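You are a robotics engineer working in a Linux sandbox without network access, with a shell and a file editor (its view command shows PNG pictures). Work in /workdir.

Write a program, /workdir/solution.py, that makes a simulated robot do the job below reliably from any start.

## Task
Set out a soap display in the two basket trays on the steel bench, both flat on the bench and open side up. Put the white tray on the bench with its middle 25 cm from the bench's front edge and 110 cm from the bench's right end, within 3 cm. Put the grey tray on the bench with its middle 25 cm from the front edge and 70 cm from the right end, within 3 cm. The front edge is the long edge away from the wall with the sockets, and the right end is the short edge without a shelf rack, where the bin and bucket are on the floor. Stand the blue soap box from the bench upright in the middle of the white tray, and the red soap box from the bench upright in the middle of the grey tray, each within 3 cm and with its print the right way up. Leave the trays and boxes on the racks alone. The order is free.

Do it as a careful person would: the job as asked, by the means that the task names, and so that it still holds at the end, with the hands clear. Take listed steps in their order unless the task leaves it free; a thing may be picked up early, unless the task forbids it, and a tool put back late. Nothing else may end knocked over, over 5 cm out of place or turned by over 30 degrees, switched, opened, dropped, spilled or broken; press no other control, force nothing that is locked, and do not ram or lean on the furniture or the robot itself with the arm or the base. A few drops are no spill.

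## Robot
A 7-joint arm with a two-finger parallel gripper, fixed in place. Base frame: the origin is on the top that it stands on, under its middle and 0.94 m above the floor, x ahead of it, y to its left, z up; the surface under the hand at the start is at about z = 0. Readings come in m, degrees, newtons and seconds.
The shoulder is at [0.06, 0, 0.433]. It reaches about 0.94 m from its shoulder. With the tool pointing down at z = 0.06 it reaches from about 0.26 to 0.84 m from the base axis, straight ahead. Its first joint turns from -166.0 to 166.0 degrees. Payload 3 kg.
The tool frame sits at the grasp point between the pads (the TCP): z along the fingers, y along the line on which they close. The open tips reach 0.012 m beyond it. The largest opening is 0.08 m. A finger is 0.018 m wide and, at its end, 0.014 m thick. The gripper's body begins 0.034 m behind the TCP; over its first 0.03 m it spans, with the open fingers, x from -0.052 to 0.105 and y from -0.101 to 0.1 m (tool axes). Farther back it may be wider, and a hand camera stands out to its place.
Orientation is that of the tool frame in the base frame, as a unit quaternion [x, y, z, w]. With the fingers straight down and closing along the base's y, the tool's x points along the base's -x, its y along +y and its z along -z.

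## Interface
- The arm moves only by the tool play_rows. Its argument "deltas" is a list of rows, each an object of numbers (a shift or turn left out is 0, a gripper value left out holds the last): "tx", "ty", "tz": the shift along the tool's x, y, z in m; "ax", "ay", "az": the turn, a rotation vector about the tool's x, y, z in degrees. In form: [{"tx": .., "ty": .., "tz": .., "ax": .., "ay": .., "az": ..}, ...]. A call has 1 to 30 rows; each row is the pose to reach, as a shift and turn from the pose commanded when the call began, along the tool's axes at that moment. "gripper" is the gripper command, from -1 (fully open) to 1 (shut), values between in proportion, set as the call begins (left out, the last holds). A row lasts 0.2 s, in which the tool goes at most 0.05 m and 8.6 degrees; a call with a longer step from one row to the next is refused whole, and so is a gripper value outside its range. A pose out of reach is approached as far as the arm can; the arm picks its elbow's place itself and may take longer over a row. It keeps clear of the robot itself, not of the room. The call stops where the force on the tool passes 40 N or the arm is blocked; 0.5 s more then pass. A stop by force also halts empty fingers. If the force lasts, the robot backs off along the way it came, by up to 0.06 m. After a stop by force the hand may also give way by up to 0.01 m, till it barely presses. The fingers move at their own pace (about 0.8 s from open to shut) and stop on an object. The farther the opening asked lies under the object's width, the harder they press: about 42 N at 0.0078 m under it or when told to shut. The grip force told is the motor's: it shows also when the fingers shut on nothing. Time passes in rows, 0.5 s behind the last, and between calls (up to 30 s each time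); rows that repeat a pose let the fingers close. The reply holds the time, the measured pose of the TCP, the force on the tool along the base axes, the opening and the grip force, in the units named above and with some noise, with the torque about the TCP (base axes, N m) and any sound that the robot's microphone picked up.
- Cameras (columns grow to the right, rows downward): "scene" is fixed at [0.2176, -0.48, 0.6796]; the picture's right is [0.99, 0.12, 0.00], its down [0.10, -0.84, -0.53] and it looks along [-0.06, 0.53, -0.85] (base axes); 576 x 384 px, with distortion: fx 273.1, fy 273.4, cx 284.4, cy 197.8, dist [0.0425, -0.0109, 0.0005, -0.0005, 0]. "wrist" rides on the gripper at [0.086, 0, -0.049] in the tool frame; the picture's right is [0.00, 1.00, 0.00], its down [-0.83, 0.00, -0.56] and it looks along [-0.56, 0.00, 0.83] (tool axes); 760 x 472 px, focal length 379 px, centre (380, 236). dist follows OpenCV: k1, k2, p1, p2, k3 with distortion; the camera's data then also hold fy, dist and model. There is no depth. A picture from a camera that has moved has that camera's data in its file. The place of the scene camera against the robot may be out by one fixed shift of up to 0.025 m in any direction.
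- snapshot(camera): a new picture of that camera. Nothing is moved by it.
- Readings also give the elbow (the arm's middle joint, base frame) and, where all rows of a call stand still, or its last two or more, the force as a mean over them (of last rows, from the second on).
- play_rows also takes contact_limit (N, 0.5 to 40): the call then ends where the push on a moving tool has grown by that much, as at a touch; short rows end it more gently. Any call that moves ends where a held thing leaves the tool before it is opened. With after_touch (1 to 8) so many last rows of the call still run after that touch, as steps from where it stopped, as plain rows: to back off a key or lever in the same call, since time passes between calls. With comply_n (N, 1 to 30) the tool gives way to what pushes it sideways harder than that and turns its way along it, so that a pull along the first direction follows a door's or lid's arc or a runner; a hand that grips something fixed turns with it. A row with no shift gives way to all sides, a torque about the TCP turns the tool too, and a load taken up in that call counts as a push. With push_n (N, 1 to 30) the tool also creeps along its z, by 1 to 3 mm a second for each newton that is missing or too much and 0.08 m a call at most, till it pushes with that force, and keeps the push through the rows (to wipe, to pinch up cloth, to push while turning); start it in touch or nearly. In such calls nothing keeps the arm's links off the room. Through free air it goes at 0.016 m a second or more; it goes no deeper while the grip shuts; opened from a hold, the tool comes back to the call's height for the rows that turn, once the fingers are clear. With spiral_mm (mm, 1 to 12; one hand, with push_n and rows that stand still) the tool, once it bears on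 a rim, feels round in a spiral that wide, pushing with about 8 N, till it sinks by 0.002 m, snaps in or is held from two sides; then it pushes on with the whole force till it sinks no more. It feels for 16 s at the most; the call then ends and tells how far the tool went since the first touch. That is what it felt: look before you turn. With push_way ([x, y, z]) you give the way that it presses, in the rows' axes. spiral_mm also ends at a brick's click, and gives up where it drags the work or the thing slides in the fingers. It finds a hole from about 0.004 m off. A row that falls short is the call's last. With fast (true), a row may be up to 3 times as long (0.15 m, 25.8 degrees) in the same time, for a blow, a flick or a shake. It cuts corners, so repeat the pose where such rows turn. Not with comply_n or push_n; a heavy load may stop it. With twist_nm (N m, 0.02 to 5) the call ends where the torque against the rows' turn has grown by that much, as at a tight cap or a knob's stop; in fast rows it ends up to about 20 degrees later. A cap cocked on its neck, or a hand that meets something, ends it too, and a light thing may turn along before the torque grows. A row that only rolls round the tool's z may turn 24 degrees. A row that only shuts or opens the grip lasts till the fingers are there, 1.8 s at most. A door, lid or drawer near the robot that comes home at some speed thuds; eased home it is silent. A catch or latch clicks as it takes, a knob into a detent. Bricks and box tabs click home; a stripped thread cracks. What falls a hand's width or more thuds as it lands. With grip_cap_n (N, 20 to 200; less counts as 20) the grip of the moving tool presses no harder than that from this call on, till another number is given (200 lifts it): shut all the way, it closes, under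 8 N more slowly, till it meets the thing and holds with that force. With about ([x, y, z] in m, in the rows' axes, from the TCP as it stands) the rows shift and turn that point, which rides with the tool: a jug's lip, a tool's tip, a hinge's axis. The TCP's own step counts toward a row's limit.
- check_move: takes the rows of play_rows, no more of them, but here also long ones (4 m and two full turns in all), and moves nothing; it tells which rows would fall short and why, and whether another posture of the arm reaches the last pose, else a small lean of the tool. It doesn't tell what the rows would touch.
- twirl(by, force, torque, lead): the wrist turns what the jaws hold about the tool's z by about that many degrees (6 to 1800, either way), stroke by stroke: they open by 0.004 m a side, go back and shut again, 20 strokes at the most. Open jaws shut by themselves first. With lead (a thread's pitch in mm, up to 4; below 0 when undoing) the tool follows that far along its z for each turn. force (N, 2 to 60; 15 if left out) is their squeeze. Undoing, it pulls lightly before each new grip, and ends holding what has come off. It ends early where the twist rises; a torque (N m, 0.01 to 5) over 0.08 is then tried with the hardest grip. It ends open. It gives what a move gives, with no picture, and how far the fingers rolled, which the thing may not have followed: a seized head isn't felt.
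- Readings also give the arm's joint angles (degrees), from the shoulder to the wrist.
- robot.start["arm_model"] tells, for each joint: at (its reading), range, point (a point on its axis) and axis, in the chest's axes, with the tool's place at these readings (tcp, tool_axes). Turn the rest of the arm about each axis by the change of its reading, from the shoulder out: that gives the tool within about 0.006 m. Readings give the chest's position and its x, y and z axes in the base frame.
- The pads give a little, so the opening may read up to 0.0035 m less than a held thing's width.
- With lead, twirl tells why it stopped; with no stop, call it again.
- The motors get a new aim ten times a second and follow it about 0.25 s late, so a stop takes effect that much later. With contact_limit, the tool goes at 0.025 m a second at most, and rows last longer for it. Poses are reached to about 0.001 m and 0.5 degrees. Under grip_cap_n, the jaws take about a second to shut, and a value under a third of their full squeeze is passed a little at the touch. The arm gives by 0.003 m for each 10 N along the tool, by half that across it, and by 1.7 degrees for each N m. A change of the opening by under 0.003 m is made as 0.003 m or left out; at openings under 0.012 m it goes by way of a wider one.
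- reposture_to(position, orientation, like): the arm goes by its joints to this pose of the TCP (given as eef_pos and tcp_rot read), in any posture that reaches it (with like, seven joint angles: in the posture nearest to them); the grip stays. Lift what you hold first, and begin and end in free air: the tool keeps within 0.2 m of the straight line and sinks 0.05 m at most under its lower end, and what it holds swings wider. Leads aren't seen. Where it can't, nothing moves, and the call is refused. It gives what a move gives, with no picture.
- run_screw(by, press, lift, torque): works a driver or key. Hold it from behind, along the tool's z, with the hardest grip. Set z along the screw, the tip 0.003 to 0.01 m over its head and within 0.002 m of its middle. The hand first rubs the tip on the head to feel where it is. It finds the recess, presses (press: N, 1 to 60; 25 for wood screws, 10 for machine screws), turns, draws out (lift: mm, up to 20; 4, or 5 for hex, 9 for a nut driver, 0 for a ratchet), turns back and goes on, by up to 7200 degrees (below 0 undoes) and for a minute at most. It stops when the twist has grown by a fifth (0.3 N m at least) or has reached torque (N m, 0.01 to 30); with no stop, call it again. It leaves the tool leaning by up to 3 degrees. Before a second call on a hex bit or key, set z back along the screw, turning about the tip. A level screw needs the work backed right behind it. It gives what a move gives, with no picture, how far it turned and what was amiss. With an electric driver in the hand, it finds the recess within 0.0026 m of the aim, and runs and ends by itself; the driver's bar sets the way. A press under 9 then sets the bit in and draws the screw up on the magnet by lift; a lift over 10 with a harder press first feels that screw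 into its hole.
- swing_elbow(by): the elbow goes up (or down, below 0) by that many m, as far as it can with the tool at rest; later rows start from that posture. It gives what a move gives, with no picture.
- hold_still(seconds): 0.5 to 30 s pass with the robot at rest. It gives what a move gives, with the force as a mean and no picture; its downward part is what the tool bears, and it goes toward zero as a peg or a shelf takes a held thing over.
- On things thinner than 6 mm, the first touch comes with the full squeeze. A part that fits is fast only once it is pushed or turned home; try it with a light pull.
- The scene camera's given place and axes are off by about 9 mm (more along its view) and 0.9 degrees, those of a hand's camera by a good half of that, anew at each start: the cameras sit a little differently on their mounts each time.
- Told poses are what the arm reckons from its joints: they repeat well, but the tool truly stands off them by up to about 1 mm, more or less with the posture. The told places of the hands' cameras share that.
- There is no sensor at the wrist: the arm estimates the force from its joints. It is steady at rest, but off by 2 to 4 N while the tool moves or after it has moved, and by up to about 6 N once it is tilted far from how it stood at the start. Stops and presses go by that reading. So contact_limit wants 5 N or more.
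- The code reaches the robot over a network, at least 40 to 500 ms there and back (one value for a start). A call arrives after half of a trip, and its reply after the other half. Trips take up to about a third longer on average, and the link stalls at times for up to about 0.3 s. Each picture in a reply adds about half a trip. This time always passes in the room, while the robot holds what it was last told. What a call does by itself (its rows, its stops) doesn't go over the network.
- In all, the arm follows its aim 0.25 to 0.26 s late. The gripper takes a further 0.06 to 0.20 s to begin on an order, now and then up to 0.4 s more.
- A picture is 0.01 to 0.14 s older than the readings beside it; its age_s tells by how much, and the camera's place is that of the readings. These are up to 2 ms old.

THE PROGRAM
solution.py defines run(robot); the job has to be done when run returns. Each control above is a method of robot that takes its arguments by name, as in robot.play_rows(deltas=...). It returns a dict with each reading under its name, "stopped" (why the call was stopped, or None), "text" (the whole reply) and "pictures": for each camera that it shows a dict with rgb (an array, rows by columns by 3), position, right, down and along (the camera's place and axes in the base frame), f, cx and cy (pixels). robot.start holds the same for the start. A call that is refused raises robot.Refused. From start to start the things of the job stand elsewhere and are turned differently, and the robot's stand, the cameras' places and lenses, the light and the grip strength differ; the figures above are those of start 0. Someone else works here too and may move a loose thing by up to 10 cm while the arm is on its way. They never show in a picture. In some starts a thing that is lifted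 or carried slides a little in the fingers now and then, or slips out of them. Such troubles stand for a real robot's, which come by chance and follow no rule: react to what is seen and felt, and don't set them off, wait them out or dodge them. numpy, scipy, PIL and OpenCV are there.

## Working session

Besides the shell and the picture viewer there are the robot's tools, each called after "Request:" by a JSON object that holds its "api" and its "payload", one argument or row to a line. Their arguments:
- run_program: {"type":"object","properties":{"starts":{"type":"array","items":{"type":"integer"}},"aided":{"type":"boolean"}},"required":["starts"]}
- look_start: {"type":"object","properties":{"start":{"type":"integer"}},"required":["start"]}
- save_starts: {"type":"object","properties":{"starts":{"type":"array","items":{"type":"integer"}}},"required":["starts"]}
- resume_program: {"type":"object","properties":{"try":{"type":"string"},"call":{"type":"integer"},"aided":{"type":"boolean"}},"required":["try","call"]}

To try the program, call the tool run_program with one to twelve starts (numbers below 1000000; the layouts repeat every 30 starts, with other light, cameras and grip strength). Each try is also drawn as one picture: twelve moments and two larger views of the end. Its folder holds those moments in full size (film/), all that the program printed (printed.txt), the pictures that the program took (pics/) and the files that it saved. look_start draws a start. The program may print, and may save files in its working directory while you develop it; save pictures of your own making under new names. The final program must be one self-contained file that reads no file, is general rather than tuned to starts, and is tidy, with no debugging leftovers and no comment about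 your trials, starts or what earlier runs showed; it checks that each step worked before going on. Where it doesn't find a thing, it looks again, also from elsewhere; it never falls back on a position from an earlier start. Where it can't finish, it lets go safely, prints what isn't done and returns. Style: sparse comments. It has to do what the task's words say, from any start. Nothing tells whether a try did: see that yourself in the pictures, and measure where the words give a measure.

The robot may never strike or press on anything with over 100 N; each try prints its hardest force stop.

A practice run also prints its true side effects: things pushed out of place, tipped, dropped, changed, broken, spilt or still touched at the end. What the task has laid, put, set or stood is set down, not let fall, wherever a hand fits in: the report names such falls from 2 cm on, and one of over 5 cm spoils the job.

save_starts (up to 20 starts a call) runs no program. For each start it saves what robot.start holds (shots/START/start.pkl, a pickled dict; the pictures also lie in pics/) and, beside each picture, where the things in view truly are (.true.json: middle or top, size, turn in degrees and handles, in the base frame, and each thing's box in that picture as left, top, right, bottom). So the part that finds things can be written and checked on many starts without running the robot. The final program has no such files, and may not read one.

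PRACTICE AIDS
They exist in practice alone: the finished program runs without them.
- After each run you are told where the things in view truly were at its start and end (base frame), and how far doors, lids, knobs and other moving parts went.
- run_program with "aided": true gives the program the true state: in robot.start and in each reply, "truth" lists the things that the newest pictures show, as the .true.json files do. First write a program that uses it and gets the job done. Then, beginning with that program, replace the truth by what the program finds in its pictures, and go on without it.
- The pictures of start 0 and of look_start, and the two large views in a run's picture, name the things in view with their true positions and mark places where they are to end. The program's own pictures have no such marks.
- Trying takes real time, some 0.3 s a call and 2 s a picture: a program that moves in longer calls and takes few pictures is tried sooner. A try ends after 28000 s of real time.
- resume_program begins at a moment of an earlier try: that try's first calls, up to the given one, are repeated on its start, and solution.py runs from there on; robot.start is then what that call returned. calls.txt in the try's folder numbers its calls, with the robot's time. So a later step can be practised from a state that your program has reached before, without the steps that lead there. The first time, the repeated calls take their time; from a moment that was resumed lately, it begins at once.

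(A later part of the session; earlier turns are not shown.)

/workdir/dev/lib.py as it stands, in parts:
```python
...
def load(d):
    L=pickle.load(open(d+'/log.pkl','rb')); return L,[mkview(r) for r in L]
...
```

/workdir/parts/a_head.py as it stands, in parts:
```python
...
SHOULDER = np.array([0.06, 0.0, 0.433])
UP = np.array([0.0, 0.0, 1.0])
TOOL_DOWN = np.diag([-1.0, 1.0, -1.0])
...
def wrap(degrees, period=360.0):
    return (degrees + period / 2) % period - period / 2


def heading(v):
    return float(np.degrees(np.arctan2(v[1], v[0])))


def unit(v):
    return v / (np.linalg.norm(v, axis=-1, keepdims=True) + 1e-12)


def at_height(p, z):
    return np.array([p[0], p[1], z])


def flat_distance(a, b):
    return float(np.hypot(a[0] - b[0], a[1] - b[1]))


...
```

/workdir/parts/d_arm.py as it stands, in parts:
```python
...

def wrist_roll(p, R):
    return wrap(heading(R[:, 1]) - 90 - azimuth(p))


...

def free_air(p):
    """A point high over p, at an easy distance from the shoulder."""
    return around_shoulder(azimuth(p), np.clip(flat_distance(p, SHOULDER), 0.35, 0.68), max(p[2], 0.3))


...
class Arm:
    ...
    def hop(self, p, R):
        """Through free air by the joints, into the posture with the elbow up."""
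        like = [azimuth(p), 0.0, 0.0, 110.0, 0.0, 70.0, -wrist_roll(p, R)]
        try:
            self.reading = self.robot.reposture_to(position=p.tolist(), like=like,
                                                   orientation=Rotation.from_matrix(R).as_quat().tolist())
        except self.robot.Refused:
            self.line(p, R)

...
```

```bash
cd /workdir && cp -r parts /tmp/parts_v1 && python3 - <<'E'
def sub(f,a,b,n=1):
    s=open(f).read(); assert s.count(a)>=1,(f,a); open(f,'w').write(s.replace(a,b) if n==0 else s.replace(a,b,n))
s=open('parts/d_arm.py').read()
a=s.index('def wrist_roll'); b=s.index('def free_air')
s=s[:a]+'''def wrist_state(p, R):
    """With the elbow up: the shoulder's distance from the wrist, and the wrist's bend, sideways lean and roll."""
    z = R[:, 2]
    flange = p - 0.207 * z - SHOULDER
    ahead = unit(flange * [1, 1, 0])
    out = level_out = unit(cross(z, cross(UP, ahead)))
    level_left = cross(level_out, z)
    for _ in range(2):
        wrist = flange - 0.088 * out
        stretch = np.linalg.norm(wrist)
        droop = np.arccos(min(1.0, (stretch ** 2 + 0.0476) / (0.7856 * stretch))) + 0.212 - np.arcsin(wrist[2] / stretch)
        forearm = np.cos(droop) * unit(wrist * [1, 1, 0]) - np.sin(droop) * UP
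        bend, lean = forearm @ level_out, forearm @ level_left
        out = unit(max(bend, 0.3) * level_out + lean * level_left)
    roll = wrap(heading([-R[:, 0] @ out, R[:, 1] @ out * -1.0]) - 40) + 40
    return stretch, np.degrees(np.arcsin(bend)), np.degrees(np.arcsin(lean)), roll


def in_reach(p, R, slack=0.0):
    if R[2, 2] > -0.57 or flat_distance(p - 0.207 * R[:, 2], SHOULDER) < 0.2:
        return False
    stretch, bend, lean, roll = wrist_state(p, R)
    return 0.225 < stretch < 0.708 - slack and -108 < roll < 190 and bend > (-26 if abs(lean) < 10 else 10)


'''+s[b:]
s=s.replace('-wrist_roll(p, R)]','-wrist_state(p, R)[3]]')
open('parts/d_arm.py','w').write(s)
sub('parts/a_head.py','def at_height(','''def cross(a, b):
    return np.array([a[1] * b[2] - a[2] * b[1], a[2] * b[0] - a[0] * b[2], a[0] * b[1] - a[1] * b[0]])


def at_height(''')
E
cat > /tmp/a.py <<'E'
exec(open('dev/lib.py').read())
L=pickle.load(open('runs/012_start12/log.pkl','rb'))
for r in L[:4]+L[11:12]+L[14:17]:
    g=r['reading']; print(np.round(g['joint angles']), np.round(wrist_state(np.array(g['eef_pos']),Rotation.from_quat(g['tcp_rot']).as_matrix()),2))
t=time.time()
for _ in range(1000): in_reach(np.array([.5,0,.1]),TOOL_DOWN)
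print(time.time()-t)
E
python3 /tmp/a.py
```

```text
[ 39. -26.   1. 121.   0.  99.  -0.] [ 0.49 81.08  0.    0.13]
[ 27. -18.  -1. 126. -14.  84. -46.] [ 0.47 83.77  1.14 45.82]
[ -1. -13.   1. 106.   0.  97.  -0.] [ 0.56 83.47  0.01  0.05]
[-26. -18.  -1. 126.  14.  84.  46.] [  0.47  83.68  -1.15 -45.75]
[ 50.  30.   5. 137.  -9.  14.  18.] [  0.41  13.6   -0.26 -11.06]
[ 26.  -7.  26. 144.  -5.  44. 105.] [   0.38   43.76    3.6  -108.02]
[-16. -32.  48. 158.  30.  52. -22.] [ 0.29 46.56  0.07 -0.4 ]
[  -1.   -7.    8.  144.   11.   44. -109.] [  0.38  43.61  -3.56 108.08]
0.05707716941833496
```

```bash
cd /workdir && ls . parts dev && wc -l parts/* && cat parts/a_head.py parts/b_vision.py
```

```text
.:
dev
parts
pics
runs
shots
solution.py
start0
view

dev:
_all.py
build.sh
collect.py
lib.py
mont.py
montage.py
o.sh
t1.py
t10.py
t2.py
t3.py
t4.py
t5.py
t6.py
t7.py
t8.py
t9.py
v0.py

parts:
a_head.py
b_vision.py
c_bench.py
d_arm.py
e_plan.py
f_job.py
z_debug.py
  208 parts/a_head.py
  314 parts/b_vision.py
   75 parts/c_bench.py
  142 parts/d_arm.py
  199 parts/e_plan.py
  227 parts/f_job.py
   89 parts/z_debug.py
 1254 total
"""Soap display: stand each soap box in its tray, then slide the trays to their places on the bench."""
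import itertools
from dataclasses import dataclass, replace

import cv2
import numpy as np
from scipy.optimize import least_squares
from scipy.spatial.transform import Rotation

# The job: tray middles as (from the right end, from the front edge), and the box that each one gets.
PLACES = {"white": (1.10, 0.25), "grey": (0.70, 0.25)}
BOX_OF = {"white": "blue", "grey": "red"}

BOX_HALF = np.array([0.065, 0.030, 0.0375])
TRAY_HALF = np.array([0.177, 0.147])
TRAY_CORNER = 0.048
RIM_Z, HANDLE_Z, TRAY_FLOOR_Z = 0.063, 0.077, 0.003
FLOOR_Z = -0.94

SHOULDER = np.array([0.06, 0.0, 0.433])
UP = np.array([0.0, 0.0, 1.0])
TOOL_DOWN = np.diag([-1.0, 1.0, -1.0])
STAND_MIDDLE, STAND_HALF, STAND_TOP = np.array([-0.025, 0.0]), np.array([0.175, 0.132]), 0.1

ANY_WAY = np.eye(6)
ON_THE_FLAT = ANY_WAY[[0, 1, 5]]


class Trouble(Exception):
    """The job cannot go on."""


# ---------------------------------------------------------------- geometry

def turn(axis, degrees):
    c, s = np.cos(np.radians(degrees)), np.sin(np.radians(degrees))
    i, j = {"x": (1, 2), "y": (2, 0), "z": (0, 1)}[axis]
    R = np.eye(3)
    R[i, i], R[i, j], R[j, i], R[j, j] = c, -s, s, c
    return R


def wrap(degrees, period=360.0):
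    return (degrees + period / 2) % period - period / 2


def heading(v):
    return float(np.degrees(np.arctan2(v[1], v[0])))


def unit(v):
    return v / (np.linalg.norm(v, axis=-1, keepdims=True) + 1e-12)


def cross(a, b):
    return np.array([a[1] * b[2] - a[2] * b[1], a[2] * b[0] - a[0] * b[2], a[0] * b[1] - a[1] * b[0]])


def at_height(p, z):
    return np.array([p[0], p[1], z])


def flat_distance(a, b):
    return float(np.hypot(a[0] - b[0], a[1] - b[1]))


def angle_between(Ra, Rb):
    return float(np.degrees(Rotation.from_matrix(Ra.T @ Rb).magnitude()))


def rounded_distance(xy, half, radius):
    """Signed distance from a rounded rectangle round the origin."""
    q = np.abs(xy) - half + radius
    return np.linalg.norm(np.maximum(q, 0), axis=-1) + np.minimum(q.max(axis=-1), 0) - radius


def tray_rim(step=0.008):
    """Points and tangents of the rim's outer edge, with the raised handle at each end."""
    a, b = TRAY_HALF - TRAY_CORNER
    arc = np.linspace(0, np.pi / 2, 10)[1:-1]
    side = np.linspace(0, b, round(b / step))[1:]
    quarter = np.vstack([np.c_[np.full(len(side), TRAY_HALF[0]), side],
                         np.c_[a + TRAY_CORNER * np.cos(arc), b + TRAY_CORNER * np.sin(arc)],
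                         np.c_[np.linspace(a, step / 2, round(a / step)), np.full(round(a / step), TRAY_HALF[1])]])
    half = np.vstack([[[TRAY_HALF[0], 0]], quarter, quarter[::-1] * [-1, 1]])
    xy = np.vstack([half, -half])
    bulge = np.cos(np.pi / 2 * np.minimum(np.abs(xy[:, 1]) / 0.082, 1)) ** 1.2
    points = np.c_[xy[:, 0] + np.sign(xy[:, 0]) * 0.004 * bulge, xy[:, 1], RIM_Z + (HANDLE_Z - RIM_Z) * bulge]
    return points, unit(np.roll(points, -1, 0) - np.roll(points, 1, 0))


def box_edges(step=0.005):
    """Points and tangents of a box's edges, and the normals of the two faces that meet there."""
    points, tangents, normals = [], [], []
    for k, si, sj in itertools.product(range(3), (-1, 1), (-1, 1)):
        along, ni, nj = np.eye(3)[k], si * np.eye(3)[(k + 1) % 3], sj * np.eye(3)[(k + 2) % 3]
        span = BOX_HALF[k] - 0.004
        for t in np.linspace(-span, span, round(2 * span / step)):
            points.append((ni + nj) * (BOX_HALF - 0.0003) + t * along)
            tangents.append(along)
            normals.append((ni, nj))
    return np.array(points), np.array(tangents), np.array(normals)


RIM_POINTS, RIM_TANGENTS = tray_rim()
EDGE_POINTS, EDGE_TANGENTS, EDGE_NORMALS = box_edges()


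@dataclass
class Body:
    p: np.ndarray
    R: np.ndarray
    quality: float = 0.0

    @property
    def yaw(self):
        return heading(self.R[:, 0])

    def world(self, points):
        return np.asarray(points) @ self.R.T + self.p

    def local(self, points):
        return (np.asarray(points) - self.p) @ self.R

    def placed(self, xy, yaw):
        return replace(self, p=at_height(xy, self.p[2]), R=turn("z", yaw - self.yaw) @ self.R)

    def nudged(self, step):
        """Moved by a shift and a rotation vector (radians), both along the base's axes."""
        return replace(self, p=self.p + step[:3], R=Rotation.from_rotvec(step[3:]).as_matrix() @ self.R)


@dataclass
class Edge(Body):
    """A stretch of the bench's front edge, along x, with the bench on its +y side."""
    span: tuple = (-1.0, 1.0)

    def outline(self, eye):
        x = np.arange(*self.span, 0.01)
        return self.world(np.c_[x, 0 * x, 0 * x]), np.tile(self.R[:, 0], (len(x), 1))


class Bench(Edge):
    """Origin at the front right corner, x to the right, y toward the wall."""

    def outline(self, eye):
        front, along = super().outline(eye)
        y = np.arange(0.02, 0.7, 0.005)
        return (np.vstack([front, self.world(np.c_[0 * y, y, 0 * y])]),
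                np.vstack([along, np.tile(self.R[:, 1], (len(y), 1))]))

    def goal(self, colour):
        from_end, from_front = PLACES[colour]
        return Tray(self.world([-from_end, from_front, 0.0]), self.R)


class Tray(Body):
    def outline(self, eye):
        return self.world(RIM_POINTS), RIM_TANGENTS @ self.R.T

    def distance(self, points):
        return rounded_distance(self.local(points)[..., :2], TRAY_HALF, TRAY_CORNER)

    def hides(self, points, eye):
        at_rim = points + (eye - points) * np.maximum(RIM_Z - points[..., 2:], 0) / (eye[2] - points[..., 2:])
        return (self.distance(points) < -0.005) != (self.distance(at_rim) < -0.005)


class Box(Body):
    """x along its length, y across its front and back, z toward its printed top."""

    def outline(self, eye):
        facing = np.einsum("nkc,nc->nk", EDGE_NORMALS, unit(self.local(eye) - EDGE_POINTS))
        seen = facing.max(axis=1) > 0.05
        return self.world(EDGE_POINTS[seen]), EDGE_TANGENTS[seen] @ self.R.T

    def distance(self, points):
        return rounded_distance(self.local(points), BOX_HALF, 0.0)

    def hides(self, points, eye):
        start, ray = self.local(eye), self.local(points) - self.local(eye)
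        ends = (np.array([-1, 1])[:, None, None] * (BOX_HALF + 0.003) - start) / (ray + 1e-12)
        enter, leave = ends.min(axis=0).max(axis=1), ends.max(axis=0).min(axis=1)
        return (enter < leave) & (enter < 1)

    def resting(self, z):
        """The same box with its lowest point at that height."""
        return replace(self, p=at_height(self.p, z + np.abs(self.R[2]) @ BOX_HALF))

    def face(self, axis, side, share, step):
        """A grid of points over the middle of a face."""
        i, j = (k for k in range(3) if k != axis)
        a, b = np.meshgrid(*(np.arange(-share * BOX_HALF[k], share * BOX_HALF[k], step) + step / 2 for k in (i, j)))
        return self.p + side * BOX_HALF[axis] * self.R[:, axis] + a[..., None] * self.R[:, i] + b[..., None] * self.R[:, j]

    @property
    def bottom(self):
        return float(self.p[2] - np.abs(self.R[2]) @ BOX_HALF)

    @property
    def upright(self):
        return self.R[2, 2] > 0.98

    @property
    def yaw(self):
        return heading(self.R[:, 0] if abs(self.R[2, 0]) < 0.7 else self.R[:, 1])


# ---------------------------------------------------------------- pictures

def sample(image, uv):
    uv = np.asarray(uv, np.float32)
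    flat = uv.reshape(-1, uv.shape[-2], 2)
    out = cv2.remap(image, flat, None, cv2.INTER_LINEAR, borderMode=cv2.BORDER_CONSTANT)
    return out.reshape(uv.shape[:-1] + image.shape[2:])


def blur(image, sigma):
    return cv2.GaussianBlur(image, (0, 0), sigma)


class View:
    """A picture of the hand camera, with the camera's pose corrected by the calibration."""

    def __init__(self, picture, tcp, tool, gap):
        self.rgb = picture["rgb"]
        self.f = picture["f"]
        self.centre = np.array([picture["cx"], picture["cy"]]) - 0.5
        axes = np.column_stack([picture["right"], picture["down"], picture["along"]])
        self.told = np.array(picture["position"], float), Rotation.from_matrix(axes).as_matrix()
        self.hand = tcp, tool, gap
        self.keypoints, self.paints = None, {}
        r, g, b = cv2.split(np.log(blur(self.rgb.astype(np.float32), 0.8) + 12))
        self.tone = cv2.merge([(r + g + b) / 3, 1.5 * blur(r - g, 0.8), 2.0 * blur(b - g, 0.8)])
        self.correct(np.zeros(6))
        self.mask_fingers(30)

    def correct(self, offset):
        p, R = self.told
        self.p, self.R = p + R @ offset[:3], R @ Rotation.from_rotvec(offset[3:]).as_matrix()

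    def mask_fingers(self, margin):
        tcp, tool, gap = self.hand
        mask = np.zeros(self.rgb.shape[:2], np.uint8)
        mask[3:-3, 3:-3] = 1
        for side in (-1, 1):
            corners = [(x, side * (gap / 2 + y), z) for x in (-0.011, 0.011)
                       for y, z in ((-0.001, 0.013), (0.015, 0.013), (-0.001, -0.03), (0.027, -0.03))]
            hull = cv2.convexHull(self.project(np.array(corners) @ tool.T + tcp).astype(np.int32))
            cv2.fillConvexPoly(mask, hull, 0)
            cv2.polylines(mask, [hull], True, 0, 2 * margin)
        self.mask = mask.astype(np.float32)

    def project(self, points):
        q = (np.asarray(points) - self.p) @ self.R
        return np.where(q[..., 2:] > 0.005, q[..., :2] / np.maximum(q[..., 2:], 0.005) * self.f + self.centre, -1e4)

    def shows(self, points):
        return sample(self.mask, self.project(points)) > 0.99

    def rays(self, uv):
        return unit(np.c_[(uv - self.centre) / self.f, np.ones(len(uv))] @ self.R.T)

    def paint(self, colour):
        """0 to 1: how red or blue each pixel is. Differences of linear light outlast white glare."""
        if not self.paints:
            light = (blur(self.rgb.astype(np.float32), 1.0) / 255) ** 2.2
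            coarse = light[::4, ::4] + 1e-4
            r, g, b = cv2.split(light / np.median(coarse / coarse[..., 1:2], axis=(0, 1)).clip(0.8, 1.25) ** 0.7)
            for name, excess in (("red", r - np.maximum(g, b)), ("blue", b - np.maximum(g, r))):
                self.paints[name] = np.clip((excess / np.clip(g + 0.004, 0, 0.1) - 0.55) / 0.6, 0, 1) * (g < 0.6)
        return self.paints[colour]

    def features(self):
        if self.keypoints is None:
            grey = cv2.createCLAHE(2.0, (4, 4)).apply(cv2.cvtColor(self.rgb, cv2.COLOR_RGB2GRAY))
            sift = cv2.SIFT_create(1500, contrastThreshold=0.02, enable_precise_upscale=True)
            keys, codes = sift.detectAndCompute(grey, self.mask.astype(np.uint8))
            if len(keys) < 2:
                self.keypoints = np.zeros((2, 2)), np.zeros((2, 128), np.float32)
            else:
                self.keypoints = np.array([k.pt for k in keys]), np.sqrt(codes / codes.sum(1, keepdims=True))
        return self.keypoints


def seen_in(view, points, others):
    return view.shows(points) & ~np.any([other.hides(points, view.p) for other in others], axis=0)


def find_edges(view, points, tangents, reach):
    """The best edge within `reach` pixels across each model point: its pixel, normal, strength and miss."""
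    uv = view.project(points)
    along = unit(view.project(points + 0.001 * tangents) - uv)
    normal = along[:, ::-1] * [1, -1]
    steps = np.arange(-np.ceil(reach) - 2, np.ceil(reach) + 3)
    lines = uv[:, None] + steps[:, None] * normal[:, None]
    tone = sum(sample(view.tone, lines + t * along[:, None]) for t in (-1.5, 0, 1.5)) / 3
    slope = np.linalg.norm(tone[:, 2:] - tone[:, :-2], axis=2) / 2
    inner = slope[:, 1:-1]
    peaks = inner * ((inner >= slope[:, :-2]) & (inner >= slope[:, 2:]))
    k = np.argmax(np.sqrt(peaks) * np.exp(-0.5 * (steps[2:-2] / reach) ** 2), axis=1)
    rows = np.arange(len(uv))
    a, b, c = (slope[rows, k + d] for d in range(3))
    miss = steps[2:-2][k] + np.clip(0.5 * (c - a) / np.maximum(2 * b - a - c, 1e-6), -0.5, 0.5)
    found = uv + miss[:, None] * normal
    before, after = (sample(view.tone, found + t * along) for t in (-2.0, 2.0))
    straight = np.linalg.norm(after - before, axis=1) / 4 < 0.35 * b
    return found, normal, np.clip(peaks[rows, k] / 0.02, 0, 1) * np.where(straight, 1.0, 0.1), miss


def match_outline(thing, view, reach, others=()):
    """Pairs the thing's visible outline (in its own frame) with edges up to `reach` metres off."""
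    points, tangents = thing.outline(view.p)
    seen = seen_in(view, points, others)
    if seen.sum() < 8:
        return None
    points, tangents = points[seen], tangents[seen]
    scale = view.f / np.median(np.linalg.norm(points - view.p, axis=1))
    uv, normal, strength, miss = find_edges(view, points, tangents, max(2.0, reach * scale))
    return thing.local(points), uv, normal, strength, miss / max(1.0, 0.0007 * scale), seen.mean(), scale


def outline_error(thing, view, match):
    local, uv, normal, strength = match[:4]
    return strength * np.sum((view.project(thing.world(local)) - uv) * normal, axis=1)


def fit(thing, views, others=(), freedom=ON_THE_FLAT, reaches=(0.008, 0.005, 0.003, 0.002), in_view=0.6):
    """Pulls the thing's outline onto the edges in the views.

    Its quality is the share of the outline that they bear out, less if no view shows `in_view` of it.
    """
    probes = freedom * np.repeat([1e-4, 1e-3], 3)
    for reach in reaches:
        matches = [(v, m) for v in views if (m := match_outline(thing, v, reach, others))]
        if not matches:
            return replace(thing, quality=0.0)
        error, *moved = (np.concatenate([outline_error(t, v, m) for v, m in matches])
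                         for t in [thing] + [thing.nudged(d) for d in probes])
        J = (np.array(moved) - error).T
        spread = np.concatenate([np.full(len(m[0]), max(0.6, 0.3 * reach * m[6])) for _, m in matches])
        step = np.zeros(len(probes))
        for _ in range(5):
            weight = 1 / (spread ** 2 + (error + J @ step) ** 2)
            step = -np.linalg.solve(J.T @ (J * weight[:, None]) + 1e-4 * np.eye(len(step)), J.T @ (weight * error))
        thing = thing.nudged(step @ probes)
    matches = [m for v in views if (m := match_outline(thing, v, 0.002, others))]
    if not matches:
        return replace(thing, quality=0.0)
    support = np.concatenate([m[3] * (np.abs(m[4]) < 1.5) for m in matches])
    return replace(thing, quality=float(support.mean() * min(1.0, max(m[5] for m in matches) / in_view)))


# ---------------------------------------------------------------- hand camera calibration

def epipolar(a, b, uv_a, uv_b):
    """How far (pixels) matched rays miss each other, and the height at which they meet."""
    ra, rb, base = a.rays(uv_a), b.rays(uv_b), b.p - a.p
    na, nb = np.cross(base, ra), np.cross(base, rb)
    error = a.f * np.sum(na * rb, axis=1) / np.sqrt(np.sum(na ** 2 + nb ** 2, axis=1) + 1e-12)
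    cosine = np.sum(ra * rb, axis=1)
    depth = (ra @ base - cosine * (rb @ base)) / (1 - cosine ** 2 + 1e-9)
    return error, a.p[2] + ra[:, 2] * depth


def calibrate(views, things=(), offset=np.zeros(6)):
    """The camera's offset on its mount, from features seen in several views and from outlines of known size."""
    pairs = []
    for a, b in itertools.combinations(views, 2):
        (uv_a, code_a), (uv_b, code_b) = a.features(), b.features()
        good = np.array([(m.queryIdx, m.trainIdx) for m, n in cv2.BFMatcher().knnMatch(code_a, code_b, k=2)
                         if m.distance < 0.75 * n.distance], int).reshape(-1, 2)
        uv_a, uv_b = uv_a[good[:, 0]], uv_b[good[:, 1]]
        error, height = epipolar(a, b, uv_a, uv_b)
        keep = (np.abs(error) < 14) & (height > -0.06) & (height < 0.25)
        if keep.sum() >= 5:
            pairs.append((a, b, uv_a[keep], uv_b[keep]))
    units = np.r_[[0.004] * 3, [0.008] * 3, [0.004, 0.004, 0.02] * len(things)]
    x = np.r_[offset, np.zeros(3 * len(things))] / units

    def apply(x):
        for view in views:
            view.correct((x * units)[:6])
        return [t.nudged(d @ ON_THE_FLAT) for t, d in zip(things, (x * units)[6:].reshape(-1, 3))]

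    def errors(x):
        moved = apply(x)
        return np.concatenate([0.5 * x] + [epipolar(*pair)[0] for pair in pairs]
                              + [0.5 * outline_error(moved[i], v, m) for i, v, m in matches])

    for spread, reach in ((3.0, 0.006), (1.0, 0.004), (0.5, 0.002)):
        matches = [(i, v, m) for i, t in enumerate(apply(x)) for v in views if (m := match_outline(t, v, reach))]
        x = least_squares(errors, x, loss="cauchy", f_scale=spread, max_nfev=15).x
    apply(x)
    return (x * units)[:6]


# ---------------------------------------------------------------- trays and boxes

def plane_grid(frame, xs, ys, z):
    x, y = np.meshgrid(xs, ys)
    return frame.world(np.dstack([x, y, np.full_like(x, z)]))


def direction_field(views, grid):
    """Edge directions on a level plane as (cos 2a, sin 2a), scaled by clearness and averaged over the views."""
    field, count = np.zeros(grid.shape[:2] + (2,), np.float32), np.zeros(grid.shape[:2], np.float32)
    for view in views:
        uv = view.project(grid)
        seen = cv2.erode((sample(view.mask, uv) > 0.99).astype(np.float32), np.ones((5, 5)))
        tone = blur(sample(view.tone, uv), 0.7)
        gx, gy = cv2.Sobel(tone, -1, 1, 0, scale=1 / 8), cv2.Sobel(tone, -1, 0, 1, scale=1 / 8)
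        xx, yy, xy = (gx * gx).sum(2), (gy * gy).sum(2), (gx * gy).sum(2)
        field += np.dstack([xx - yy, 2 * xy]) * (seen / (xx + yy + 0.025 ** 2))[..., None]
        count += seen
    return blur(field / np.maximum(count, 1)[..., None], 0.8)


def scan(field, outline, tangents, cell, yaws, bonus, count):
    """The best few (column, row, yaw) for a flat outline in a direction field."""
    radius = int(np.linalg.norm(outline[:, :2], axis=1).max() / cell) + 2
    scores = []
    for yaw in yaws:
        points, along = outline @ turn("z", yaw).T, tangents @ turn("z", yaw).T
        col, row = (np.round(points[:, :2] / cell).astype(int) + radius).T
        double = 2 * np.arctan2(along[:, 1], along[:, 0])
        score = bonus.copy()
        for channel, weights in enumerate((-np.cos(double), -np.sin(double))):
            kernel = np.zeros((2 * radius + 1,) * 2, np.float32)
            np.add.at(kernel, (row, col), weights / len(outline))
            score += cv2.filter2D(field[..., channel], -1, kernel, borderType=cv2.BORDER_CONSTANT)
        scores.append(score)
    best, which = np.max(scores, axis=0), np.argmax(scores, axis=0)
    rows, cols = np.nonzero((best >= cv2.dilate(best, np.ones((7, 7)))) & (best > 0.08))
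    order = np.argsort(-best[rows, cols])[:count]
    return [(cols[i], rows[i], yaws[which[rows[i], cols[i]]]) for i in order]


def find_trays(views, frame, half, boxes=()):
    """Trays whose middles lie within `half` of the frame's origin, the clearest first."""
    cell = 0.003
    xs, ys = (np.arange(-h - 0.22, h + 0.22, cell) for h in half)
    grid = plane_grid(frame, xs, ys, RIM_Z)
    inside = (np.abs(ys)[:, None] <= half[1]) & (np.abs(xs) <= half[0])
    peaks = scan(direction_field(views, grid), RIM_POINTS, RIM_TANGENTS, cell, np.arange(0, 180, 2.5),
                 np.where(inside, 0, -1).astype(np.float32), 6)
    fits = [fit(Tray(at_height(grid[row, col], 0.0), turn("z", frame.yaw + yaw)), views, boxes)
            for col, row, yaw in peaks]
    trays = []
    for tray in sorted(fits, key=lambda t: -t.quality):
        if tray.quality > 0.5 and all(flat_distance(tray.p, t.p) > 0.24 for t in trays):
            trays.append(tray)
    return trays


def tray_brightness(tray, views):
    floor = plane_grid(tray, np.linspace(-0.12, 0.12, 13), np.linspace(-0.1, 0.1, 11), TRAY_FLOOR_Z).reshape(-1, 3)
    return float(np.median(np.concatenate([sample(v.tone, v.project(floor))[v.shows(floor), 0] for v in views])))


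def paint_map(views, colour, grid):
    seen = sum(v.shows(grid).astype(np.float32) for v in views)
    return sum(sample(v.paint(colour) * v.mask, v.project(grid)) for v in views) / np.maximum(seen, 1)


def painted_spots(views, colour, frame, half):
    """Where things of that colour stand within `half` of the frame's origin, the plainest first."""
    grid = plane_grid(frame, *(np.arange(-h, h, 0.005) for h in half), 0.05)
    paint = blur(paint_map(views, colour, grid), 5)
    peaks = (paint >= cv2.dilate(paint, np.ones((21, 21)))) & (paint > 0.02)
    return grid[peaks][np.argsort(-paint[peaks])[:3]]


def painted_share(box, views, colour, trays):
    """How much of what is seen of the box has its colour, leaving out its white back."""
    sums = np.zeros((3, 2, 2))
    for view, axis, side in itertools.product(views, range(3), range(2)):
        points = box.face(axis, 2 * side - 1, 0.95, 0.005)
        facing = (2 * side - 1) * box.R[:, axis] @ unit(view.p - points.mean(axis=(0, 1)))
        if facing > 0.1:
            weight = (facing - 0.1) * seen_in(view, points, trays)
            sums[axis, side] += np.sum(weight * sample(view.paint(colour), view.project(points))), np.sum(weight)
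    sums[1, np.argmin(sums[1] @ [1, -0.4])] = 0
    painted, seen = sums.sum(axis=(0, 1))
    return float(painted / (seen + 5))


def fit_box(box, views, colour, trays):
    box = fit(box, views, trays, in_view=0.5)
    share = painted_share(box, views, colour, trays)
    return replace(box, quality=box.quality * min(share / 0.35, 0.75 + 0.25 * share))


def find_box(views, colour, spots, trays):
    """The box of that colour, resting on any face near one of the spots. Its top and bottom may be swapped."""
    cell = 0.002
    span = np.arange(-0.16, 0.16, cell)
    near = np.hypot(*np.meshgrid(span, span)) < 0.075
    fits = []
    for spot, stance in itertools.product(spots, (np.eye(3), turn("x", 90), turn("y", 90))):
        box = Box(spot, stance).resting(TRAY_FLOOR_Z / 2)
        grid = plane_grid(Body(at_height(spot, 0), np.eye(3)), span, span, 2 * box.p[2] - box.bottom)
        lid = (EDGE_NORMALS @ stance[2]).max(axis=1) > 0.5
        bonus = np.where(near, 0.3 * blur(paint_map(views, colour, grid), 0.018 / cell), -1).astype(np.float32)
        peaks = scan(direction_field(views, grid), EDGE_POINTS[lid] @ stance.T, EDGE_TANGENTS[lid] @ stance.T,
                     cell, np.arange(0, 180, 4.0), bonus, 4)
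        fits += [fit_box(box.placed(grid[row, col], box.yaw + yaw), views, colour, trays) for col, row, yaw in peaks]
    return max(fits, key=lambda b: b.quality, default=None)


def print_on(box, side, views, trays):
    """How strong the lettering is on the box's +z or -z face; None if no view shows that face well."""
    points = box.face(2, side, 0.65, 0.001)
    strengths = []
    for view in views:
        seen = seen_in(view, points, trays)
        if seen.mean() > 0.6 and side * box.R[:, 2] @ unit(view.p - points.mean(axis=(0, 1))) > 0.3:
            light = sample(view.tone, view.project(points))[..., 0]
            strengths.append(np.percentile(np.abs(blur(light, 0.7) - blur(light, 3.0))[seen], 70))
    return float(np.median(strengths)) if strengths else None
```

```bash
cd /workdir && cat parts/d_arm.py parts/e_plan.py
```

```text
# ---------------------------------------------------------------- the arm

def tool_axes(facing, tilt=0.0):
    """Fingers down, the camera looking toward `facing`; tilt swings the fingertips that way."""
    return turn("z", facing) @ turn("y", -tilt) @ TOOL_DOWN


def azimuth(p):
    return heading(p - SHOULDER)


def around_shoulder(angle, radius, z):
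    return at_height(SHOULDER + radius * turn("z", angle)[:, 0], z)


def wrist_state(p, R):
    """With the elbow up: the shoulder's distance from the wrist, and the wrist's bend, sideways lean and roll."""
    z = R[:, 2]
    flange = p - 0.207 * z - SHOULDER
    ahead = unit(flange * [1, 1, 0])
    out = level_out = unit(cross(z, cross(UP, ahead)))
    level_left = cross(level_out, z)
    for _ in range(2):
        wrist = flange - 0.088 * out
        stretch = np.linalg.norm(wrist)
        droop = np.arccos(min(1.0, (stretch ** 2 + 0.0476) / (0.7856 * stretch))) + 0.212 - np.arcsin(wrist[2] / stretch)
        forearm = np.cos(droop) * unit(wrist * [1, 1, 0]) - np.sin(droop) * UP
        bend, lean = forearm @ level_out, forearm @ level_left
        out = unit(max(bend, 0.3) * level_out + lean * level_left)
    roll = wrap(heading([-R[:, 0] @ out, R[:, 1] @ out * -1.0]) - 40) + 40
    return stretch, np.degrees(np.arcsin(bend)), np.degrees(np.arcsin(lean)), roll


def in_reach(p, R, slack=0.0):
    if R[2, 2] > -0.57 or flat_distance(p - 0.207 * R[:, 2], SHOULDER) < 0.2:
        return False
    stretch, bend, lean, roll = wrist_state(p, R)
    return 0.225 < stretch < 0.708 - slack and -108 < roll < 190 and bend > (-26 if abs(lean) < 10 else 10)


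def free_air(p):
    """A point high over p, at an easy distance from the shoulder."""
    return around_shoulder(azimuth(p), np.clip(flat_distance(p, SHOULDER), 0.35, 0.68), max(p[2], 0.3))


def blend(Ra, Rb, t):
    return Ra @ Rotation.from_rotvec(Rotation.from_matrix(Ra.T @ Rb).as_rotvec() * t).as_matrix()


def straight(start, end, step):
    (pa, Ra), (pb, Rb) = start, end
    n = int(max(np.linalg.norm(pb - pa) / step, angle_between(Ra, Rb) / min(7.5, 250 * step))) + 1
    return [(pa + (pb - pa) * t, blend(Ra, Rb, t)) for t in np.arange(1, n + 1) / n]


def through(poses, step):
    return [pose for a, b in zip(poses, poses[1:]) for pose in straight(a, b, step)]


def gripper_value(opening):
    return float(np.clip(1 - opening / 0.04, -1, 1))


class Arm:
    def __init__(self, robot):
        self.robot = robot
        self.reading = robot.start
        self.camera_offset = None

    @property
    def pose(self):
        return np.array(self.reading["eef_pos"]), Rotation.from_quat(self.reading["tcp_rot"]).as_matrix()

    @property
    def gap(self):
        return self.reading["finger_gap"]

    def is_at(self, p, R):
        return np.linalg.norm(self.pose[0] - p) < 0.008 and angle_between(self.pose[1], R) < 3

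    def follow(self, poses, **options):
        """Runs through the poses and settles on the last. False if the call was stopped."""
        poses = poses + poses[-1:]
        while poses:
            p0, R0 = self.pose
            poses = straight(self.pose, poses[0], 0.048) + poses[1:]
            rows = [np.r_[R0.T @ (p - p0), Rotation.from_matrix(R0.T @ R).as_rotvec(degrees=True)] for p, R in poses[:30]]
            deltas = [dict(zip(("tx", "ty", "tz", "ax", "ay", "az"), map(float, row))) for row in rows]
            self.reading = self.robot.play_rows(deltas=deltas, **options)
            if self.reading["stopped"]:
                return False
            if len(poses) > 30 and np.linalg.norm(self.pose[0] - poses[29][0]) > 0.03:
                return False
            poses = poses[30:]
        return True

    def line(self, p, R=None, step=0.04, **options):
        return self.follow(straight(self.pose, (p, self.pose[1] if R is None else R), step), **options)

    def withdraw(self):
        p = self.pose[0]
        return p[2] > 0.29 or self.line(free_air(p))

    def hop(self, p, R):
        """Through free air by the joints, into the posture with the elbow up."""
        like = [azimuth(p), 0.0, 0.0, 110.0, 0.0, 70.0, -wrist_state(p, R)[3]]
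        try:
            self.reading = self.robot.reposture_to(position=p.tolist(), like=like,
                                                   orientation=Rotation.from_matrix(R).as_quat().tolist())
        except self.robot.Refused:
            self.line(p, R)

    def travel(self, p, R, **options):
        """Up, round the shoulder and down to a pose. True once there."""
        if not self.withdraw():
            return False
        start, over = azimuth(self.pose[0]), free_air(p)
        for angle in np.linspace(start, azimuth(p), int(abs(azimuth(p) - start) / 75) + 2)[1:-1]:
            self.hop(around_shoulder(angle, 0.45, 0.5), tool_axes(angle))
        self.hop(over, R)
        if np.linalg.norm(self.pose[0] - over) < 0.05 and p[2] < over[2]:
            self.follow(through([self.pose, (p + 0.025 * UP, R), (p, R)], 0.035), **options)
        return self.is_at(p, R)

    def grip(self, opening):
        self.reading = self.robot.play_rows(deltas=[{}] * 5, gripper=gripper_value(opening))

    def look(self):
        self.reading = self.robot.play_rows(deltas=[{}])
        view = View(self.robot.snapshot(camera="wrist")["pictures"]["wrist"], *self.pose, self.gap)
        if self.camera_offset is not None:
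            view.correct(self.camera_offset)
            view.mask_fingers(8)
        return view

    def look_from(self, angle, radius, z, roll, tilt):
        if self.gap < 0.075 and self.withdraw():
            self.grip(0.08)
        self.travel(around_shoulder(angle, radius, z), tool_axes(angle + roll, tilt))
        return self.look()


# ---------------------------------------------------------------- planning

@dataclass
class Scene:
    bench: Bench
    trays: dict
    boxes: dict

    def holds(self, colour, box):
        return self.trays[colour].distance(box.p) < -0.02

    def loose_boxes(self, colour):
        return [box for box in self.boxes.values() if not self.holds(colour, box)]

    def with_tray(self, colour, tray):
        """The scene after that tray has been slid, with whatever stands in it."""
        old = self.trays[colour]
        boxes = {c: replace(b, p=tray.world(old.local(b.p)), R=tray.R @ old.R.T @ b.R) if self.holds(colour, b) else b
                 for c, b in self.boxes.items()}
        return Scene(self.bench, {**self.trays, colour: tray}, boxes)


@dataclass
class Step:
    """Take the box or the tray of a colour with the hand at `grip`, and bring the hand to `release`."""
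    kind: str
    colour: str
    grip: tuple
    release: tuple
    opening: float
    cost: float
    target: Body = None


def stand_distance(points):
    return rounded_distance(points[..., :2] - STAND_MIDDLE, STAND_HALF, 0.0)


def aim(bench, colour):
    """A tray's place, moved off the robot's stand if it would touch that."""
    goal = bench.goal(colour)
    missing = np.clip(0.006 - stand_distance(goal.world(RIM_POINTS)).min(), 0, 0.016)
    return goal.placed(goal.p + [missing, 0, 0], goal.yaw)


def hand_points(opening):
    """Outer points of the fingers, and of the hand's body with the camera, in the tool frame."""
    fingers = [(x, side * (opening / 2 + share * thickness), z) for side in (-1, 1) for x in (-0.009, 0.009)
               for z, thickness in ((0.012, 0.014), (0.0, 0.016), (-0.012, 0.02), (-0.024, 0.025)) for share in (0, 1)]
    body = [(x, y, -0.034) for x in (-0.028, 0.028) for y in np.linspace(-0.1, 0.1, 13)]
    camera = [(x, y, -0.035) for x in (-0.052, 0.07, 0.088, 0.105) for y in (-0.022, 0, 0.022)]
    return np.array(fingers), np.array(body + camera)


def wall_gap(tray, points):
    """How far the points keep from a tray's slanted wall."""
    local = tray.local(points)
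    top = np.where(np.abs(local[..., 1]) < 0.075, HANDLE_Z, RIM_Z)
    inset = np.clip(RIM_Z - local[..., 2], 0, None) * 0.33
    distance = tray.distance(points)
    return np.maximum(np.maximum(distance, -distance - inset - 0.004), local[..., 2] - top)


def clearance(points, trays, boxes):
    gaps = [points[..., 2], np.maximum(stand_distance(points), points[..., 2] - STAND_TOP)]
    return float(np.min(gaps + [wall_gap(t, points) for t in trays] + [b.distance(points) for b in boxes]))


def hand_clearance(pose, opening, trays, boxes):
    p, R = pose
    return clearance(np.vstack(hand_points(opening)) @ R.T + p, trays, boxes)


def grip_depth(tilt):
    """How far under a box's top the pads can go before the palm meets it."""
    return 0.034 * np.cos(np.radians(tilt)) - 0.03 * abs(np.sin(np.radians(tilt))) - 0.006


def plan_load(scene, colour):
    """The easiest way to carry a box to the middle of its tray, lined up with the tray if possible."""
    box, tray = scene.boxes[BOX_OF[colour]], scene.trays[colour]
    trays, others = scene.trays.values(), [b for b in scene.boxes.values() if b is not box]
    aligned = box.yaw + wrap(tray.yaw - box.yaw, 180)
    outward = box.yaw + wrap(azimuth(tray.p) - box.yaw, 180)
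    for (yaw, extra), tilt, flip in itertools.product(((aligned, 0), (outward, 3)), (0, 6, 12, 18, 24), (0, 180)):
        target = replace(box.placed(tray.p, yaw), p=at_height(tray.p, TRAY_FLOOR_Z + BOX_HALF[2]))
        grip, release = ((at_height(b.p, b.top - grip_depth(tilt)), tool_axes(b.yaw + flip, tilt)) for b in (box, target))
        if not (in_reach(*grip) and in_reach(*release)) or clearance(target.world(EDGE_POINTS) + 0.01 * UP, (), others) < 0.008:
            continue
        for opening, tight in ((0.08, 0), (0.07, 1.5)):
            if min(hand_clearance(pose, opening, trays, others) for pose in (grip, release)) > 0.004:
                return Step("load", colour, grip, release, opening, tilt / 8 + extra + tight, target)
    return None


def between(a, b, t):
    return a.placed(a.p + (b.p - a.p) * t, a.yaw + wrap(b.yaw - a.yaw) * t)


def tray_gaps(scene, colour, tray):
    """How much room a tray has toward each thing that it must not run into."""
    rim = tray.world(RIM_POINTS[::2])
    gaps = [t.distance(rim).min() for c, t in scene.trays.items() if c != colour]
    gaps += [tray.distance(b.world(EDGE_POINTS[::4])).min() for b in scene.loose_boxes(colour)]
    return np.array(gaps + [stand_distance(rim).min() + 0.008])


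def rim_grips():
    """Where to pinch a tray, in its own frame: pose and cost. The long sides are best."""
    for side, flip in itertools.product((0, 180), (0, 180)):
        around = turn("z", side)
        for x in (0.0, -0.05, 0.05, -0.09, 0.09, -0.115, 0.115):
            yield around @ [x, TRAY_HALF[1] - 0.006, RIM_Z - 0.009], around @ tool_axes(flip), 3 * abs(x)
        for lean in (0, 18):
            yield (around @ [TRAY_HALF[0], 0, HANDLE_Z - 0.011],
                   around @ turn("y", lean) @ tool_axes(90 + flip), 1.0 + lean / 50)


def plan_slide(scene, colour, target):
    """A straight slide of a tray to the target, held by its rim; None if something is in the way."""
    tray = scene.trays[colour]
    target = tray.placed(target.p, tray.yaw + wrap(target.yaw - tray.yaw, 180))
    n = 2 + int(max(flat_distance(tray.p, target.p) / 0.03, abs(wrap(target.yaw - tray.yaw)) / 6))
    path = [between(tray, target, t) for t in np.linspace(0, 1, n)]
    needed = np.minimum(0.012, tray_gaps(scene, colour, tray) - 0.002)
    if any((tray_gaps(scene, colour, t) < needed).any() for t in path[:0:-1]):
        return None
    others, loose = [t for c, t in scene.trays.items() if c != colour], scene.loose_boxes(colour)

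    def effort(grip):
        return grip[2] + 0.5 * scene.bench.local(tray.world(grip[0]))[1]

    for grip in sorted(rim_grips(), key=effort):
        poses = [(t.world(grip[0]), t.R @ grip[1]) for t in path]
        if (all(in_reach(p + z * UP, R) for p, R in (poses[0], poses[-1]) for z in (0, 0.07))
                and hand_clearance(poses[0], 0.04, others, scene.boxes.values()) > 0.007
                and all(hand_clearance(pose, 0.04, others, loose) > 0.007 for pose in poses[1:])):
            cost = 1 + 3 * flat_distance(tray.p, target.p) + grip[2]
            return Step("slide", colour, poses[0], poses[-1], 0.04, cost, target)
    return None


def spare_places(scene, colour):
    """Where a tray may be put for a while: within the area that the trays cover now or at the end."""
    bench, tray = scene.bench, scene.trays[colour]
    goals = [bench.goal(c) for c in PLACES]
    covered = np.vstack([bench.local(t.world(RIM_POINTS)) for t in goals + list(scene.trays.values())])
    low, high = covered.min(axis=0) - [0.04, 0.005, 1], covered.max(axis=0) + [0.04, 0.02, 1]
    shifts = (0.0, -0.03, 0.03, -0.06, 0.06, -0.09, 0.09, -0.13, 0.13, -0.18, 0.18)
    places = [aim(bench, colour)] + [tray.placed(tray.p + bench.R @ [dx, dy, 0], yaw)
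                                     for dx, dy in itertools.product(shifts, shifts) for yaw in (bench.yaw, tray.yaw)]
    for place in sorted(places, key=lambda t: flat_distance(t.p, tray.p)):
        rim = bench.local(place.world(RIM_POINTS[::4]))
        if (rim > low).all() and (rim < high).all() and (tray_gaps(scene, colour, place) > 0.012).all():
            yield place


def with_preparation(scene, plan, good_enough):
    """The first step of the cheapest way to get `plan(scene)` done, after up to two slides that make room."""
    def after_slide(scene, colour, limit):
        best = None
        for place in spare_places(scene, colour):
            if 1 + 3 * flat_distance(place.p, scene.trays[colour].p) >= limit:
                break
            then = plan(scene.with_tray(colour, place))
            if then and then.cost + 1 < limit and (slide := plan_slide(scene, colour, place)):
                if slide.cost + then.cost < limit:
                    limit = slide.cost + then.cost
                    best = replace(slide, cost=limit)
        return best

    best = plan(scene)
    if best and best.cost <= good_enough:
        return best
    for colour in PLACES:
        best = after_slide(scene, colour, best.cost if best else np.inf) or best
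    if best:
        return best
    for first, second in itertools.permutations(PLACES):
        for place in list(spare_places(scene, first))[::-6]:
            if (slide := plan_slide(scene, first, place)) and after_slide(scene.with_tray(first, place), second, np.inf):
                return slide
    return None


def plan_finish(scene, colours):
    """The first of the slides that bring these trays to their places, in the order that is easiest."""
    options = []
    for order in itertools.permutations(colours):
        state, steps = scene, []
        for colour in order:
            if step := plan_slide(state, colour, aim(scene.bench, colour)):
                steps.append(step)
                state = state.with_tray(colour, step.target)
        if steps and len(steps) == len(order):
            options.append(replace(steps[0], cost=sum(s.cost for s in steps)))
    return min(options, key=lambda s: s.cost, default=None)
```

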